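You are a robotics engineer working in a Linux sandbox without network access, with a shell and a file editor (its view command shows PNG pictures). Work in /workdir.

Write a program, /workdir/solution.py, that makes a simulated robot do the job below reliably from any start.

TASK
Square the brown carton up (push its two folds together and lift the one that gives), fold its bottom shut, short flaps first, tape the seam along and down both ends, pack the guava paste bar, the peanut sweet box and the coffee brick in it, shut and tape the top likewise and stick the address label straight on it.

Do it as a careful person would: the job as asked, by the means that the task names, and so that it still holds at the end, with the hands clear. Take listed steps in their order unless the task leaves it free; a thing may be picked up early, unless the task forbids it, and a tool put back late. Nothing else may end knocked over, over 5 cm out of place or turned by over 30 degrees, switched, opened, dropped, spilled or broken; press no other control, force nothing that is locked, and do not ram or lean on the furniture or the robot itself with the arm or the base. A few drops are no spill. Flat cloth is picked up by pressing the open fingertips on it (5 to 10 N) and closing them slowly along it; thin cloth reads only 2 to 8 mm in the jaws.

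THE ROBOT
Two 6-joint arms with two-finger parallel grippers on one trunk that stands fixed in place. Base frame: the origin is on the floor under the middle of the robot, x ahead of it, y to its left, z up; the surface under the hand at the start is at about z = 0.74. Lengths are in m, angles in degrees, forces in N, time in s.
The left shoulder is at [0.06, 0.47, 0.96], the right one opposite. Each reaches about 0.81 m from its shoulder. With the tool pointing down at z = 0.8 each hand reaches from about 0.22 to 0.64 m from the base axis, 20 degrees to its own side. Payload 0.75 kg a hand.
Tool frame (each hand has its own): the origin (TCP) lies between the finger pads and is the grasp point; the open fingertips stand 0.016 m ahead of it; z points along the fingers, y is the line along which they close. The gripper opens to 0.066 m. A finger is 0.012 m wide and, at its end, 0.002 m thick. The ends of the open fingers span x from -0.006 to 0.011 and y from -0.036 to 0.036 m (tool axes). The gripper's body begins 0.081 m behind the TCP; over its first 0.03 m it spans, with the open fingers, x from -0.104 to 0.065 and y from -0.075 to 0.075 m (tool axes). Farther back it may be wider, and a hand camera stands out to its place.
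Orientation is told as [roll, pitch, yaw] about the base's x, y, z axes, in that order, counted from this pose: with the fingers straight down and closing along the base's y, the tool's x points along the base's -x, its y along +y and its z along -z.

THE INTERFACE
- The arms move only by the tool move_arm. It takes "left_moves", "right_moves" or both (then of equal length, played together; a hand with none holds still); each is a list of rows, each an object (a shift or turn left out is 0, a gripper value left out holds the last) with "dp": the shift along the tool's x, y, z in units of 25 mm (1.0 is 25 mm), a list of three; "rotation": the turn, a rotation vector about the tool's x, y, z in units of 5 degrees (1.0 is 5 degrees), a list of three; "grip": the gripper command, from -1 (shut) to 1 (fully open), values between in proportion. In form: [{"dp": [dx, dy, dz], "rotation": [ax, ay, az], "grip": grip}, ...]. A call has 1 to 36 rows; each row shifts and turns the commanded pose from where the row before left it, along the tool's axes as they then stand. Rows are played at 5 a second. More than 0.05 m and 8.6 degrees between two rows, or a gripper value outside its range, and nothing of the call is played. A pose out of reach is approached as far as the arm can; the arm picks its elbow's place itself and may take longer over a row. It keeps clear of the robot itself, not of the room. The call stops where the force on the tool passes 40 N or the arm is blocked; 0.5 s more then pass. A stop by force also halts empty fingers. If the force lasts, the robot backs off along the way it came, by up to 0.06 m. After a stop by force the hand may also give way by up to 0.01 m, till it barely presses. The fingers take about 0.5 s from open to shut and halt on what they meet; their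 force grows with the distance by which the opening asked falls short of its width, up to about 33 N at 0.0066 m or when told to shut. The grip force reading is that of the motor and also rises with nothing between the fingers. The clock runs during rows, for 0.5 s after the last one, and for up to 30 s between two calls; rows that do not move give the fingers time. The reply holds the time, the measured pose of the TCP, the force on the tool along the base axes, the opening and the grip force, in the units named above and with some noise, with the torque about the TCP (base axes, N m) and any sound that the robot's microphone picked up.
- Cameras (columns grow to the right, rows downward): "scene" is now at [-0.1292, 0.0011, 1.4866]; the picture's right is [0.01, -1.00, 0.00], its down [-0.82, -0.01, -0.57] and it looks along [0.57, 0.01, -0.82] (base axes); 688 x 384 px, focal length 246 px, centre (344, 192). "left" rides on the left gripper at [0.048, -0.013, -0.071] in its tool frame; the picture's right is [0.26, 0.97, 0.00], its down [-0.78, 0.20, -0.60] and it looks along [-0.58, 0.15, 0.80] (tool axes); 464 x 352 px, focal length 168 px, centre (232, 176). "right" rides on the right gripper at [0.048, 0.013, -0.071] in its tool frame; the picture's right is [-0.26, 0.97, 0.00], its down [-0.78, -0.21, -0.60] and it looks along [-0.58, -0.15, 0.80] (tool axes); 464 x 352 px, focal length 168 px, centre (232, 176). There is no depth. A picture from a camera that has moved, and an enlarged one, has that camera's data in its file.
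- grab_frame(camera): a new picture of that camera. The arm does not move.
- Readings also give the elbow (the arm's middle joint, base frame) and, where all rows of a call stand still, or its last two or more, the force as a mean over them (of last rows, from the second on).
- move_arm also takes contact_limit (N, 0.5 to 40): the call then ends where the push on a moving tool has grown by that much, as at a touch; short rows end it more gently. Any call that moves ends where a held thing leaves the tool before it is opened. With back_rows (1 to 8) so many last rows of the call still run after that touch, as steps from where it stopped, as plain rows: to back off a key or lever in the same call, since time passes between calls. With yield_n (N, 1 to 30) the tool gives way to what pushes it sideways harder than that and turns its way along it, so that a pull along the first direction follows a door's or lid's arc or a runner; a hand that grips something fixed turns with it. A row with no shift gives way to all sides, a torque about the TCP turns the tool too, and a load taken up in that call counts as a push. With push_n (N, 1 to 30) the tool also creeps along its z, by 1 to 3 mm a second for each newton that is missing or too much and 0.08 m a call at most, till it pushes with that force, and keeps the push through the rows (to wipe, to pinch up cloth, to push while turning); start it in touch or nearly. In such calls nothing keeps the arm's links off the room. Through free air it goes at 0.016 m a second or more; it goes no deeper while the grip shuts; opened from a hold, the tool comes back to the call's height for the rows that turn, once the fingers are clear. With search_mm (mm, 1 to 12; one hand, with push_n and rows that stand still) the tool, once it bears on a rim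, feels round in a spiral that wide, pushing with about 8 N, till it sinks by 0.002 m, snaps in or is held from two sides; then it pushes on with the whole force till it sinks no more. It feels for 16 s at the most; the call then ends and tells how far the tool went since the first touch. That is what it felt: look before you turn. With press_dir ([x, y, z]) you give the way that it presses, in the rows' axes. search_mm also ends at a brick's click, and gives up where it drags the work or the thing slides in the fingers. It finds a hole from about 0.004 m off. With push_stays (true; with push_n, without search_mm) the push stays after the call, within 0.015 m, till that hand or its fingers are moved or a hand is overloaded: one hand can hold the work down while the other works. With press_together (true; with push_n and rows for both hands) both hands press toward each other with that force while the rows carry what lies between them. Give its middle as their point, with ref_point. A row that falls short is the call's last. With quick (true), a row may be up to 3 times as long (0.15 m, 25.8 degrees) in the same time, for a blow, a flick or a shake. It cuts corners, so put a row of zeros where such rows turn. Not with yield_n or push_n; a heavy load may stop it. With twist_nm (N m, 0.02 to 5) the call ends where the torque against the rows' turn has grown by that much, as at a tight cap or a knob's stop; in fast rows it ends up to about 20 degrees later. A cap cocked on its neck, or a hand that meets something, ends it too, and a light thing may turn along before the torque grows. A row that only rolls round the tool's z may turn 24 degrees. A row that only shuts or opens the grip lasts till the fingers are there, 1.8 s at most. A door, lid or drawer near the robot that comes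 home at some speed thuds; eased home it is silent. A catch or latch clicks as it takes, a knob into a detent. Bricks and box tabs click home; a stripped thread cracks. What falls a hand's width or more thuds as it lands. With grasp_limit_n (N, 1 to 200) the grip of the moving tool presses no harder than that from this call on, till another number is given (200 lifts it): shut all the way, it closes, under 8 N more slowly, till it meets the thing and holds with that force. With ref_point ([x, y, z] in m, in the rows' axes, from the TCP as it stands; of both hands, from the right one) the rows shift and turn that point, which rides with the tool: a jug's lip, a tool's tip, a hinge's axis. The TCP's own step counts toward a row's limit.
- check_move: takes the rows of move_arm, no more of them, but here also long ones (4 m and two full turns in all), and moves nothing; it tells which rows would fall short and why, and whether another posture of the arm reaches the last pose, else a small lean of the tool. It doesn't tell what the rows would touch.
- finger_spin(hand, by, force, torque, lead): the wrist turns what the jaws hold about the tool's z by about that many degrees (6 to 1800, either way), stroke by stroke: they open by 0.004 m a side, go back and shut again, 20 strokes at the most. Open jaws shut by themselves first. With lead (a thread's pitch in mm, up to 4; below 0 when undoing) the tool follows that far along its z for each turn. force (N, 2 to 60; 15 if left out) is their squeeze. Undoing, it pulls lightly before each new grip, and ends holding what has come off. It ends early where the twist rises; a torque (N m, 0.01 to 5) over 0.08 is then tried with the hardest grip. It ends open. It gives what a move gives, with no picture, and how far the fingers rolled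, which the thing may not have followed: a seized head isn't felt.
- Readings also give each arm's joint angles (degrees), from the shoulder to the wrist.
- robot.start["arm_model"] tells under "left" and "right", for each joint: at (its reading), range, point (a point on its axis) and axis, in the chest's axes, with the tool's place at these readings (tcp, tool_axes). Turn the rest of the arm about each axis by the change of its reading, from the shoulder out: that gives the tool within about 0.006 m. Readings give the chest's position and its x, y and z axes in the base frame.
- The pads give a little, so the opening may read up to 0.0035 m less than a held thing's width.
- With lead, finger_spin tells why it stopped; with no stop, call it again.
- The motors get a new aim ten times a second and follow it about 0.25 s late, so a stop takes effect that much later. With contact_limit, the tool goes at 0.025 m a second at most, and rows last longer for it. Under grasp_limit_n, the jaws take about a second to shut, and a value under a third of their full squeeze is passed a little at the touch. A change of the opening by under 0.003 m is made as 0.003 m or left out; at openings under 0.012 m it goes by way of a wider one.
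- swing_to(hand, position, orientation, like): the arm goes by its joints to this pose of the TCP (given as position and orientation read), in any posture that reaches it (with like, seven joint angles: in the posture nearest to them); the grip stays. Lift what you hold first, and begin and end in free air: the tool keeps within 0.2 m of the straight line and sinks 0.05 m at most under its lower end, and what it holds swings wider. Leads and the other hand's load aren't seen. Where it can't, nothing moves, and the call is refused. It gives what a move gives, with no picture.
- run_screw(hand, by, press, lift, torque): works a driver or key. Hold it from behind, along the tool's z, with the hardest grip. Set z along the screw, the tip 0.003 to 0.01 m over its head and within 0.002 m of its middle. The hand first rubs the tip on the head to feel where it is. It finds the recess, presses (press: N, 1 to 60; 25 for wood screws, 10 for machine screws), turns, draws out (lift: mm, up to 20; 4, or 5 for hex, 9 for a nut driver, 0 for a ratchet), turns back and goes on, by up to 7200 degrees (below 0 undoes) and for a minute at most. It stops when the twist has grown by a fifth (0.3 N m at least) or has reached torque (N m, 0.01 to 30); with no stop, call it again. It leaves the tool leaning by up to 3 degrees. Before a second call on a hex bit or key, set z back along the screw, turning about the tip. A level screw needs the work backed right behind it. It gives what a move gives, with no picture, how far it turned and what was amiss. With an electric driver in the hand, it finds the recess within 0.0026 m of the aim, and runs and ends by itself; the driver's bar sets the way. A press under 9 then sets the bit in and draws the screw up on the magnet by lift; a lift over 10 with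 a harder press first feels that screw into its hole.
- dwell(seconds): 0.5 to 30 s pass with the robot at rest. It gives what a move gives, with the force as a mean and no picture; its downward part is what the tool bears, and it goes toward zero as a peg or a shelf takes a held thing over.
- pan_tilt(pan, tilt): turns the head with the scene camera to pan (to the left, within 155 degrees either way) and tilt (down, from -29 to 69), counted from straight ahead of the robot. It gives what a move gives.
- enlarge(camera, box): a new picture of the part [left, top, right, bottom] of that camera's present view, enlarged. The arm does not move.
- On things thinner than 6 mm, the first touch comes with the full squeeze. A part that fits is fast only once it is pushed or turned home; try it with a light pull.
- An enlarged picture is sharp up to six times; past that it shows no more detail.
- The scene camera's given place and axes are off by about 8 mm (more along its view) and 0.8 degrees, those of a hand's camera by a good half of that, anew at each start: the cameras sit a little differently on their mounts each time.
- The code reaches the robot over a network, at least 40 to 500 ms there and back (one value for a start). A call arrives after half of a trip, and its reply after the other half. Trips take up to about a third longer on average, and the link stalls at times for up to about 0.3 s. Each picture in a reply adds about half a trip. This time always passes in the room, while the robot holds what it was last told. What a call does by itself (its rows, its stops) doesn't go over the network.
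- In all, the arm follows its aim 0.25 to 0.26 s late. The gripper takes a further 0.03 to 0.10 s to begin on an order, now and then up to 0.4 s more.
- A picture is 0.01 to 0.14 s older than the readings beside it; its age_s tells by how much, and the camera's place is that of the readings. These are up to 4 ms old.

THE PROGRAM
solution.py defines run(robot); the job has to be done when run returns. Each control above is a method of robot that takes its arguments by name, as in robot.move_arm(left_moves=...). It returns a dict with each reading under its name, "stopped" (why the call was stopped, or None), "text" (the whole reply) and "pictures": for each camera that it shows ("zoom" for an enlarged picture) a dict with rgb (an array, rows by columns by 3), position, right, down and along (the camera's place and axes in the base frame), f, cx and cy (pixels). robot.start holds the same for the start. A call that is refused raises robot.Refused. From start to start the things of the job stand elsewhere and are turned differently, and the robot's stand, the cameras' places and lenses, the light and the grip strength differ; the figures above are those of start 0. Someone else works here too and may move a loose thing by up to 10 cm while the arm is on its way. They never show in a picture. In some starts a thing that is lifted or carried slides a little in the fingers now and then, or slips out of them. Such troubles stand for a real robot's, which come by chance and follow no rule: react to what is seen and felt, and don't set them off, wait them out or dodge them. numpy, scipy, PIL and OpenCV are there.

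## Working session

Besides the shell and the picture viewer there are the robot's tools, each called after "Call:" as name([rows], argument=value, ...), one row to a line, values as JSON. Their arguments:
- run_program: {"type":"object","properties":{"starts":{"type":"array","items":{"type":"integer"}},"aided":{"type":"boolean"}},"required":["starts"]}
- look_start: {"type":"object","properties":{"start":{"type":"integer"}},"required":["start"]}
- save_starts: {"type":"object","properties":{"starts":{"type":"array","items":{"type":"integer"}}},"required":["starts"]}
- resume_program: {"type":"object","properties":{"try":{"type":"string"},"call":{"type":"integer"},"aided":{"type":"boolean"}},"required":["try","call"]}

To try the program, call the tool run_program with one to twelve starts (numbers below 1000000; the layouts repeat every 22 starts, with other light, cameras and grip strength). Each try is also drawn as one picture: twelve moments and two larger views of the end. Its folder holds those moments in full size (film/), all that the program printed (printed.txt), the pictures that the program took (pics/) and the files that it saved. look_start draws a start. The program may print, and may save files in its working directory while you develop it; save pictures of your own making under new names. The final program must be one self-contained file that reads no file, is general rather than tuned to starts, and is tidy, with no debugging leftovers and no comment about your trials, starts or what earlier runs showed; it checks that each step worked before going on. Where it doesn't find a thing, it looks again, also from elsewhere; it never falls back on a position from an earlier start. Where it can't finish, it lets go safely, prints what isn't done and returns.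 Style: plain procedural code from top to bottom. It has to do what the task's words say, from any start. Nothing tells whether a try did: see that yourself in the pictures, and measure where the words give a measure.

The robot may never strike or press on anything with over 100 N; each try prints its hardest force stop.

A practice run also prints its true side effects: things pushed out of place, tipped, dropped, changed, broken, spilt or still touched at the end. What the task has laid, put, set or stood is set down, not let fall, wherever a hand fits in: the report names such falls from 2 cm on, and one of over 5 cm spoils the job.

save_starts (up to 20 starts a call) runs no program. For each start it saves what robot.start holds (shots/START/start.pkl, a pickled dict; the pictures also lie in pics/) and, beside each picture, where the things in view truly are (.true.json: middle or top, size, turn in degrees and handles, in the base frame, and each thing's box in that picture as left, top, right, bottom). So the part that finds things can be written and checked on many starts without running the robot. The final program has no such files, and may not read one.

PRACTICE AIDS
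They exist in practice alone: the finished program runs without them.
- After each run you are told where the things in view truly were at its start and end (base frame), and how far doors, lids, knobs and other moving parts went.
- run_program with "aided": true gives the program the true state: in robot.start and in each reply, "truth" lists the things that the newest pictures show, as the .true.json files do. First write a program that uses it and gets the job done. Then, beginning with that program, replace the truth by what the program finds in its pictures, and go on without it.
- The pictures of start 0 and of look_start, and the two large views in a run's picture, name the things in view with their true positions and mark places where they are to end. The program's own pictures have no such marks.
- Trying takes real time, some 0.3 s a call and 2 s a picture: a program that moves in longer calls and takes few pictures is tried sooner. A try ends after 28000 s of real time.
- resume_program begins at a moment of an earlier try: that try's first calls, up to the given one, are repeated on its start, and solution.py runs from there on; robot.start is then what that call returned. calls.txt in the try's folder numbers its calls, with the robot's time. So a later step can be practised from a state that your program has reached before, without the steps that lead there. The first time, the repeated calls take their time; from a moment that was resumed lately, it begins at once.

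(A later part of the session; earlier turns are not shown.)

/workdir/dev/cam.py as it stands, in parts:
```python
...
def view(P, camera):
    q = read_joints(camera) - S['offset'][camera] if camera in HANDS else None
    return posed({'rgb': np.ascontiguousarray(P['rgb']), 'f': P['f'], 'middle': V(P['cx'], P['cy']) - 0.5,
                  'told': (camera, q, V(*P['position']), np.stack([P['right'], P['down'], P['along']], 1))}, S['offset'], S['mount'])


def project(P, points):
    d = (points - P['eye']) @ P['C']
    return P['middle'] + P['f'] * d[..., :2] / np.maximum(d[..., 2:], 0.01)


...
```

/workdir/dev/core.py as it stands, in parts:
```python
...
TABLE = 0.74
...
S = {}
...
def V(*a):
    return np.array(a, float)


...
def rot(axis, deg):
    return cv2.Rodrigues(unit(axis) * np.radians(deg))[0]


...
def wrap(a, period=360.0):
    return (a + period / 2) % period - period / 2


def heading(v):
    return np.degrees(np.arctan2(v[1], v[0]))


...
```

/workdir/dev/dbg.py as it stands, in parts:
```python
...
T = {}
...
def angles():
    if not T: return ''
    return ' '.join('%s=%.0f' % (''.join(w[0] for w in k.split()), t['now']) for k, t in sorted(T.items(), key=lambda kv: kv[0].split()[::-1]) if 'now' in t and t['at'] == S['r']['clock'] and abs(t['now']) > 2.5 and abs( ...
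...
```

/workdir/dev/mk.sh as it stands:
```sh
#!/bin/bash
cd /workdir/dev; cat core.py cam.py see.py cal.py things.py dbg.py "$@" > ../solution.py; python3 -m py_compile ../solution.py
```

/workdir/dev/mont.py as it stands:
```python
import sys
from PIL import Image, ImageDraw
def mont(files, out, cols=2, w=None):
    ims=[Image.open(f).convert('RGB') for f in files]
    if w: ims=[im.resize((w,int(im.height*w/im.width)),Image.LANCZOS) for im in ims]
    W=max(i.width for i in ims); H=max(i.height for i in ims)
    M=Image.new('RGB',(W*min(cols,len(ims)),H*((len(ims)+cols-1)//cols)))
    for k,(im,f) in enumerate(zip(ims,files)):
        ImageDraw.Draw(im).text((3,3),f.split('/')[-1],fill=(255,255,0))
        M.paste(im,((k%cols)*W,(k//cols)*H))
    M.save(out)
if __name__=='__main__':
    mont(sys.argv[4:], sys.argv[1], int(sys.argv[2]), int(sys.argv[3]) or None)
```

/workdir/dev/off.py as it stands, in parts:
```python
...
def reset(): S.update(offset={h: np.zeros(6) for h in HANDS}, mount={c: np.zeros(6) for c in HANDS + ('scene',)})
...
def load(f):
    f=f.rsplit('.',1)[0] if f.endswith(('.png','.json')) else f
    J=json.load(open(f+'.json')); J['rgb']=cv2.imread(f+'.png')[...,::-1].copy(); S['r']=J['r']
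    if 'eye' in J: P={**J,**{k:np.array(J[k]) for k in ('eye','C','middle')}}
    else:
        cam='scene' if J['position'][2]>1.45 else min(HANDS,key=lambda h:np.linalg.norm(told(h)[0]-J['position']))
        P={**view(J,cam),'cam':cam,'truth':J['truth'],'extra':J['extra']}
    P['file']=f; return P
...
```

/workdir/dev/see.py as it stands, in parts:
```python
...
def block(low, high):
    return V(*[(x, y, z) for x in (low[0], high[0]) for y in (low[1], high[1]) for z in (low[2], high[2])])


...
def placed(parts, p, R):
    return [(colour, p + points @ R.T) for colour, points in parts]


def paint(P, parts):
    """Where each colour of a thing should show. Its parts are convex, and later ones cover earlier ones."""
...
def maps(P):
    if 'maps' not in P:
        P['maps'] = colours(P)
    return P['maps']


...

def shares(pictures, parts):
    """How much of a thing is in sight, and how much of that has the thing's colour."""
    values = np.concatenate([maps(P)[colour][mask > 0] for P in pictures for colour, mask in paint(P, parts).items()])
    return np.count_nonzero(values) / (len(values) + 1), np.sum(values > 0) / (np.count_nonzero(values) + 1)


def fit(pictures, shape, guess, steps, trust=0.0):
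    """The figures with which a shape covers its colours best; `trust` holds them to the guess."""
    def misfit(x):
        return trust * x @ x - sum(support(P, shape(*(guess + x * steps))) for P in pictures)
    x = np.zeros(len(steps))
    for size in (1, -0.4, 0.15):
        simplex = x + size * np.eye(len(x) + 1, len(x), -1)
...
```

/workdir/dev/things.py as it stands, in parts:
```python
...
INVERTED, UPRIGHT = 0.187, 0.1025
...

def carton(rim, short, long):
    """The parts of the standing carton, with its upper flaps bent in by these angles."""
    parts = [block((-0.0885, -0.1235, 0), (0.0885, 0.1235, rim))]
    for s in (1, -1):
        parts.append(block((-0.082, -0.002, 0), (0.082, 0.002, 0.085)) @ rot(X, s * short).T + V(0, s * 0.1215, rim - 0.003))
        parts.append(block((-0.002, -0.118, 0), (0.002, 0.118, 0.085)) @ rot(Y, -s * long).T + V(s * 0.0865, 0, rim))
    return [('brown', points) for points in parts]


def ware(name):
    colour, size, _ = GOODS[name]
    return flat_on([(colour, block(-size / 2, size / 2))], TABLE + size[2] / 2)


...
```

View /tmp/m.png

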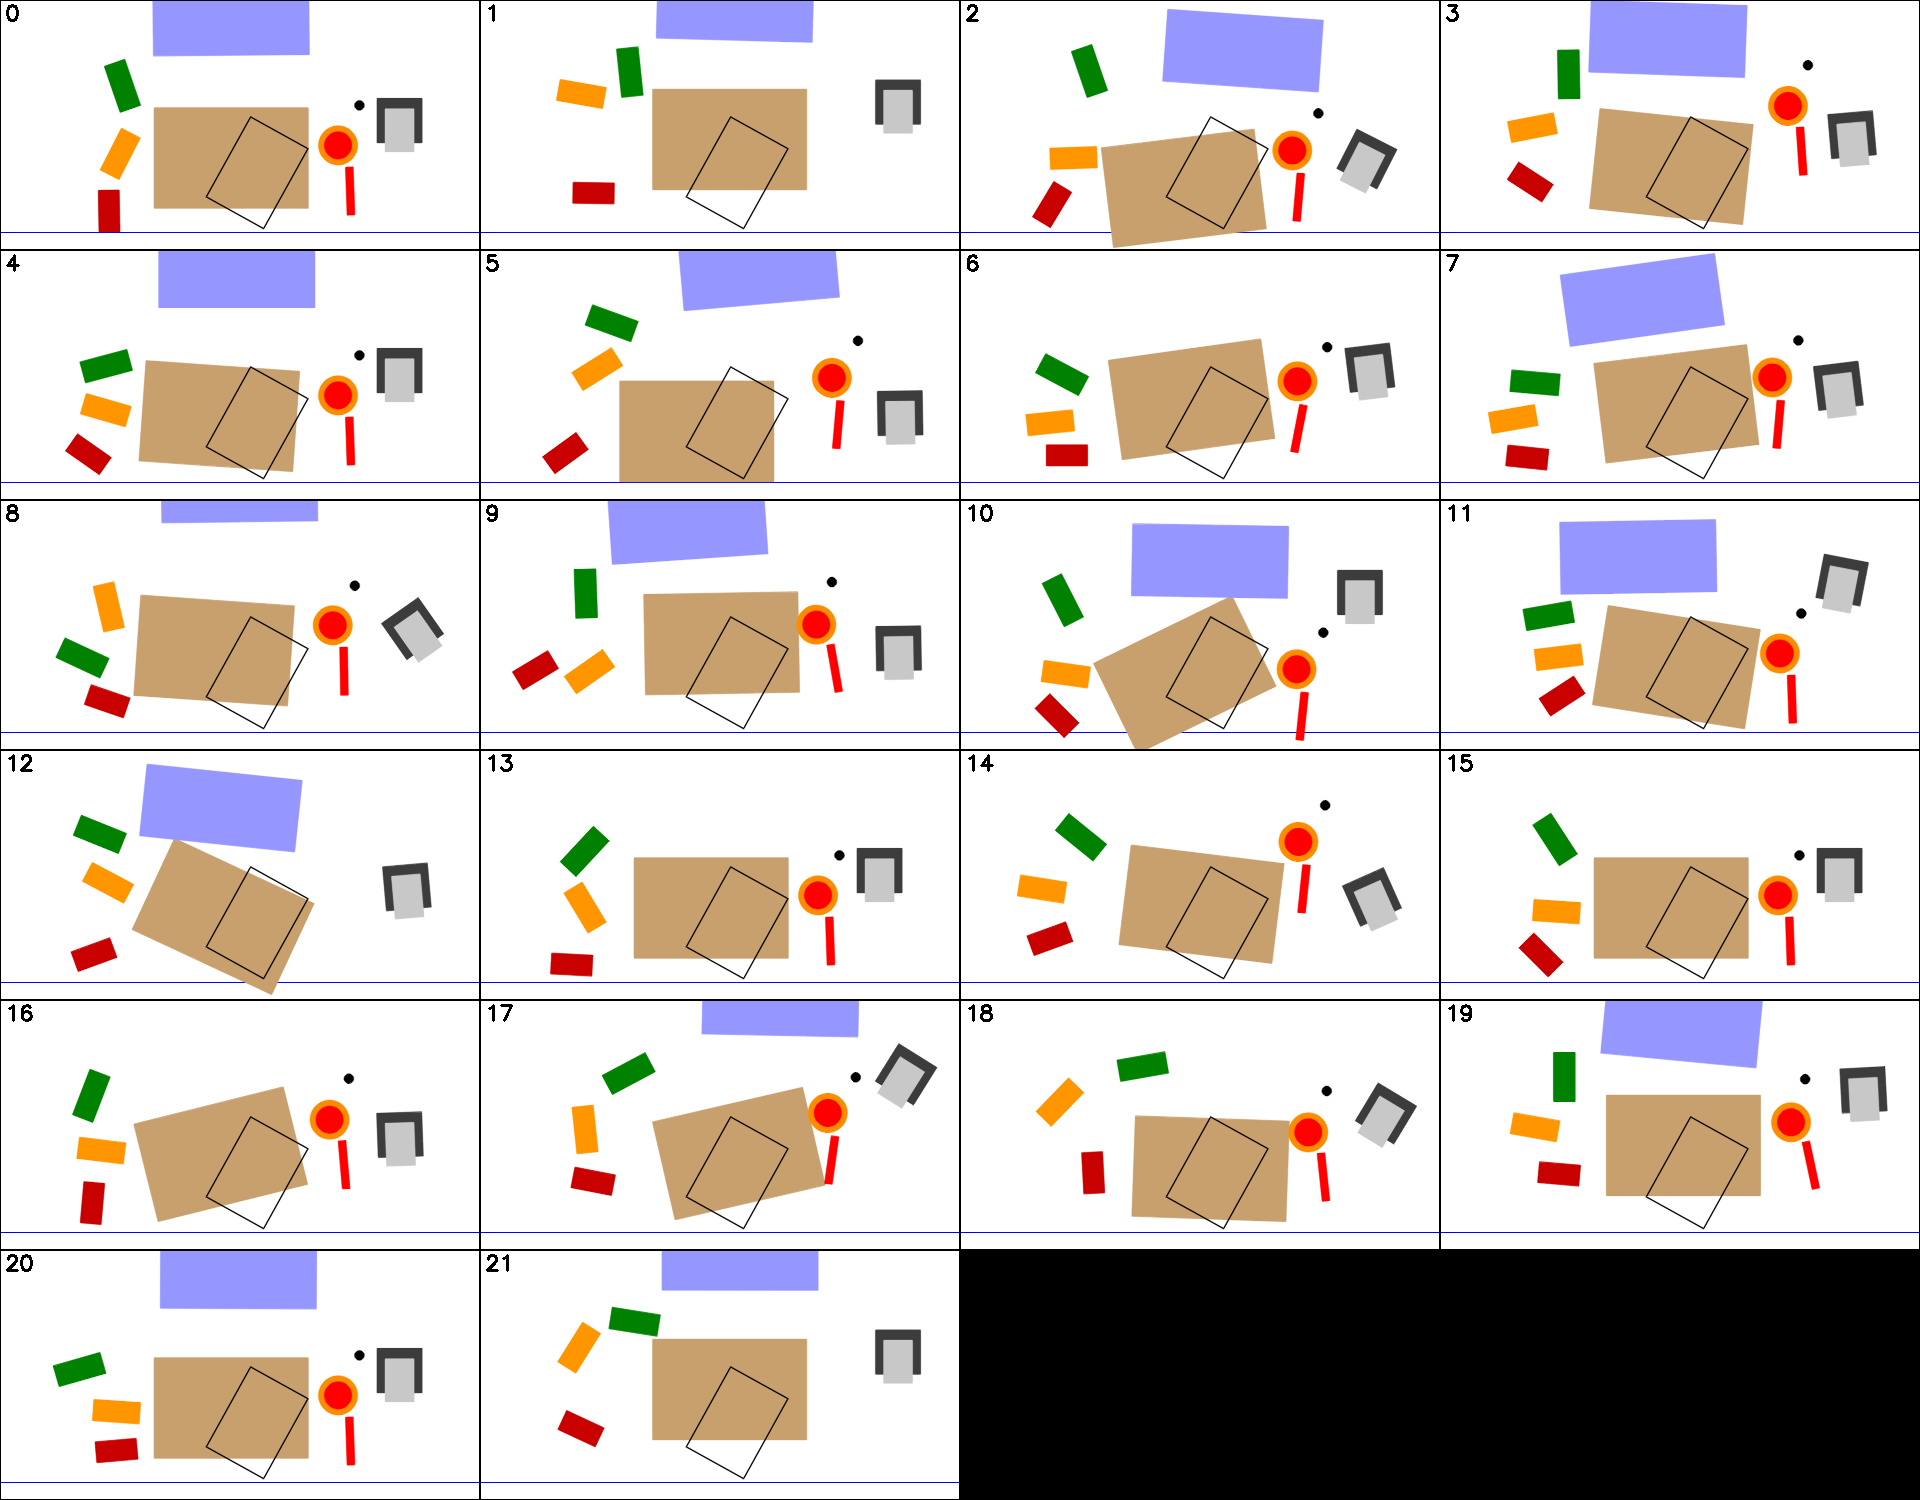

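```bash
cd /workdir/dev && python3 mont.py /tmp/m.png 3 600 $(for s in 6 8 12 13 14 15 16 18 21; do cp ../shots/$s/pics/000_scene.png /tmp/st$s.png; echo /tmp/st$s.png; done); python3 -c "
import json; L=json.load(open('layouts.json'))
print({k:([round(x,2) for x in v['leaflet']['centre'][:2]],round(v['leaflet']['yaw'])) for k,v in L.items()})"
```

```text
{'5': ([0.83, -0.1], -85), '2': ([0.74, -0.12], -94), '3': ([0.77, 0.03], -92), '4': ([0.82, 0.01], -90), '10': ([0.71, -0.03], -91), '0': ([0.82, 0.03], -89), '1': ([0.87, -0.04], -92), '6': ([1.01, -0.82], -128), '7': ([1.08, -0.4], -99), '8': ([0.92, 0.0], 91), '9': ([0.81, 0.09], -86), '11': ([0.72, 0.11], -87), '12': ([1.18, 0.41], -69), '13': ([0.94, -0.87], -132), '14': ([1.13, -0.6], -112), '15': ([1.1, -0.61], -109), '16': ([1.14, -0.36], -102), '17': ([0.88, -0.16], -91), '18': ([1.2, -0.64], -113), '19': ([0.81, -0.0], -95), '20': ([0.82, 0.01], -90), '21': ([0.87, -0.05], -90)}
```

View /tmp/m.png

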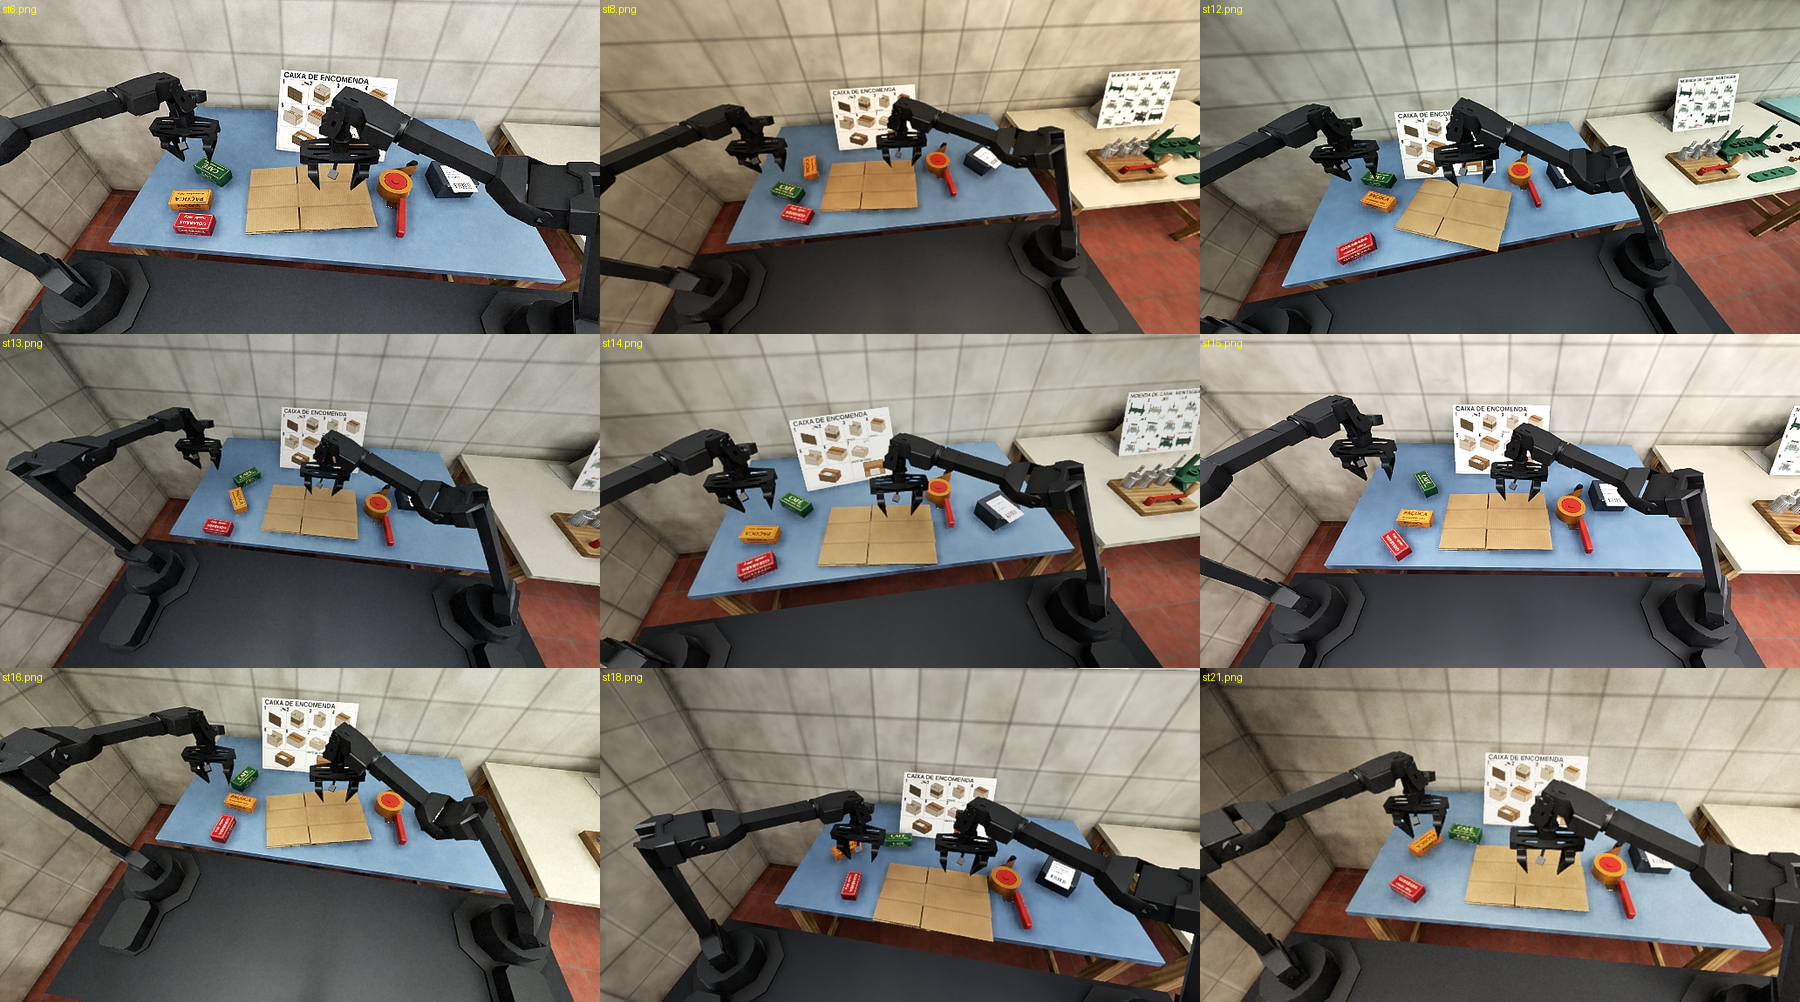

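```bash
cd /workdir/dev && python3 - <<'EOF'
s=open('see.py').read()
i=s.index("def shares"); j=s.index("def fit")
s=s[:i]+'''def shares(pictures, parts):
    """How much of a thing is in sight, how much of that has the thing's colour, and how much of what lies round it."""
    inside, around = [], []
    for P in pictures:
        for colour, mask in paint(P, parts).items():
            inside.append(maps(P)[colour][mask > 0])
            around.append(maps(P)[colour][cv2.dilate(mask, np.ones((25, 25))) > cv2.dilate(mask, np.ones((9, 9)))])
    inside, around = np.concatenate(inside), np.concatenate(around)
    return np.count_nonzero(inside) / (len(inside) + 1), *(np.sum(v > 0) / (np.count_nonzero(v) + 1) for v in (inside, around))


'''+s[j:]
open('see.py','w').write(s)
s=open('things.py').read()
i=s.index("def carton("); j=s.index("def ware")
s=s[:i]+'''def carton(rim):
    """A shape for fit(): the standing carton, with its short, its near long and its far long flap bent in by some angles."""
    def shape(x, y, yaw, short, near, far):
        parts = [block((-0.0885, -0.1235, 0), (0.0885, 0.1235, rim))]
        for s, long in ((-1, near), (1, far)):
            parts.append(block((-0.082, -0.002, 0), (0.082, 0.002, 0.085)) @ rot(X, s * min(short, 90)).T + V(0, s * 0.1215, rim - 0.003))
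            parts.append(block((-0.002, -0.118, 0), (0.002, 0.118, 0.085)) @ rot(Y, -s * min(long, 90)).T + V(s * 0.0865, 0, rim))
        return placed([('brown', points) for points in parts], V(x, y, TABLE), rot(Z, yaw))
    return shape


'''+s[j:]
open('things.py','w').write(s)
EOF
cat > k20.py <<'EOF'
exec(open('off.py').read())
S['offset'],S['mount']=pickle.load(open('cal_start5.pkl','rb'))
def truth_box(T):
    if 'right wall' not in T or 'left wall' not in T: return V(0.387,0.012,63) if rim>0.15 else V(0.417,-0.0155,58)
    a=[T[k] for k in ('left wall','right wall')]; m=(V(*a[0]['centre'])+V(*a[1]['centre']))/2; return V(m[0],m[1],wrap(heading(V(*a[0]['centre'])-m)-90,180))
for f,rim,*fl in (('040_start5/s03_stood',INVERTED,0,0,0),('045_start5/s01_carried',INVERTED,84,0,0),('056_start5/s02_back',INVERTED,87,52,52),('068_start5/s06_free',UPRIGHT,0,0,0),('073_start5/s01_short',UPRIGHT,78,0,0),('075_start5/s02_off',UPRIGHT,84,26,0),('075_start5/s03_carried',UPRIGHT,84,26,0),('076_start5/s02_back',UPRIGHT,87,52,52),('080_start5/s03_done',UPRIGHT,90,90,90)):
    P=load('../runs/'+f); g=truth_box(P['truth']); shape=carton(rim); t=time.time(); out=[]
    for guess in (fl,(40,20,20)):
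        x=fit([P],shape,np.r_[g+V(0.015,-0.01,5),guess],V(.01,.01,4,20,10,10),trust=10)
        out+=[((x[:3]-g)*(1000,1000,1)).round(1),x[3:].round(),V(*shares([P],shape(*x)))]
    print(f[:15],fl,*out,'%.1f'%(time.time()-t))
# table edge
for s in range(22):
    reset(); P=view(pickle.load(open(f'../shots/{s}/start.pkl','rb'))['pictures']['scene'],'scene')
    hsv=cv2.cvtColor(P['rgb'].astype('f')/255,cv2.COLOR_RGB2HSV); blue=(hsv[...,0]>190)&(hsv[...,0]<235)&(hsv[...,1]>0.25)&(hsv[...,2]>0.3); e=[]
    for y in (0.5,0.33,-0.4,-0.5):
        xs=np.arange(0.15,0.5,0.002); px=project(P,np.stack([xs,0*xs+y,0*xs+0.725],1)).round().astype(int); b=blue[px[:,1].clip(0,383),px[:,0].clip(0,687)]
        e.append(int(1000*xs[b.argmax()]))
    print(s,e,end='; ')
EOF
python3 k20.py
```

```text
040_start5/s03_ [0, 0, 0] [ 5.6 -0.2  1. ] [1. 8. 3.] [0.99 0.99 0.02] [ 5.7 -1.4  0.5] [51. 20.  3.] [1.   0.99 0.2 ] 0.3
045_start5/s01_ [84, 0, 0] [8.6 1.8 0.8] [85. -3.  2.] [0.96 0.98 0.08] [8.8 1.9 0.9] [56. -3.  2.] [0.96 0.98 0.08] 0.3
056_start5/s02_ [87, 52, 52] [ 7.3 -0.9  2. ] [94. 56. 51.] [0.9  0.98 0.09] [ 8.1 -0.9  1.9] [82.  3. 51.] [0.89 0.98 0.13] 0.3
068_start5/s06_ [0, 0, 0] [5.7 0.8 1. ] [ 1. -1.  3.] [0.99 0.99 0.  ] [5.7 0.6 0.6] [66. 22.  3.] [0.99 1.   0.16] 0.3
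073_start5/s01_ [78, 0, 0] [6.2 1.  0.5] [84.  0.  1.] [0.93 0.98 0.  ] [6.2 1.  0.5] [24. 39.  1.] [0.92 0.98 0.01] 0.3
075_start5/s02_ [84, 26, 0] [6.2 1.6 0.4] [84. 33.  2.] [0.99 0.98 0.02] [6.2 2.1 0.5] [36. 35.  2.] [0.99 0.98 0.02] 0.4
075_start5/s03_ [84, 26, 0] [5.4 2.  1. ] [84. 23.  1.] [0.93 0.98 0.05] [5.8 2.  1.2] [66. 22.  1.] [0.93 0.98 0.05] 0.3
076_start5/s02_ [87, 52, 52] [4.8 0.6 1.2] [95. 56. 55.] [0.89 0.98 0.  ] [ 6.6 -0.1  1.5] [82. -1. 28.] [0.88 0.98 0.07] 0.3
080_start5/s03_ [90, 90, 90] [5.2 0.8 1.3] [90. 90. 90.] [0.8  0.97 0.  ] [3.7 1.6 1.3] [ 82. -15.  29.] [0.8  0.96 0.01] 0.4
0 [250, 254, 252, 254]; 1 [302, 302, 296, 296]; 2 [248, 256, 266, 272]; 3 [310, 306, 300, 302]; 4 [244, 236, 246, 254]; 5 [254, 248, 242, 242]; 6 [252, 252, 256, 254]; 7 [250, 248, 244, 242]; 8 [250, 248, 246, 276]; 9 [272, 270, 260, 260]; 10 [262, 358, 306, 258]; 11 [248, 248, 264, 264]; 12 [256, 252, 262, 254]; 13 [244, 242, 240, 242]; 14 [298, 296, 296, 296]; 15 [270, 268, 264, 264]; 16 [274, 270, 266, 262]; 17 [312, 310, 310, 312]; 18 [302, 294, 294, 298]; 19 [298, 296, 290, 290]; 20 [258, 256, 244, 242]; 21 [306, 302, 294, 296]; 
```

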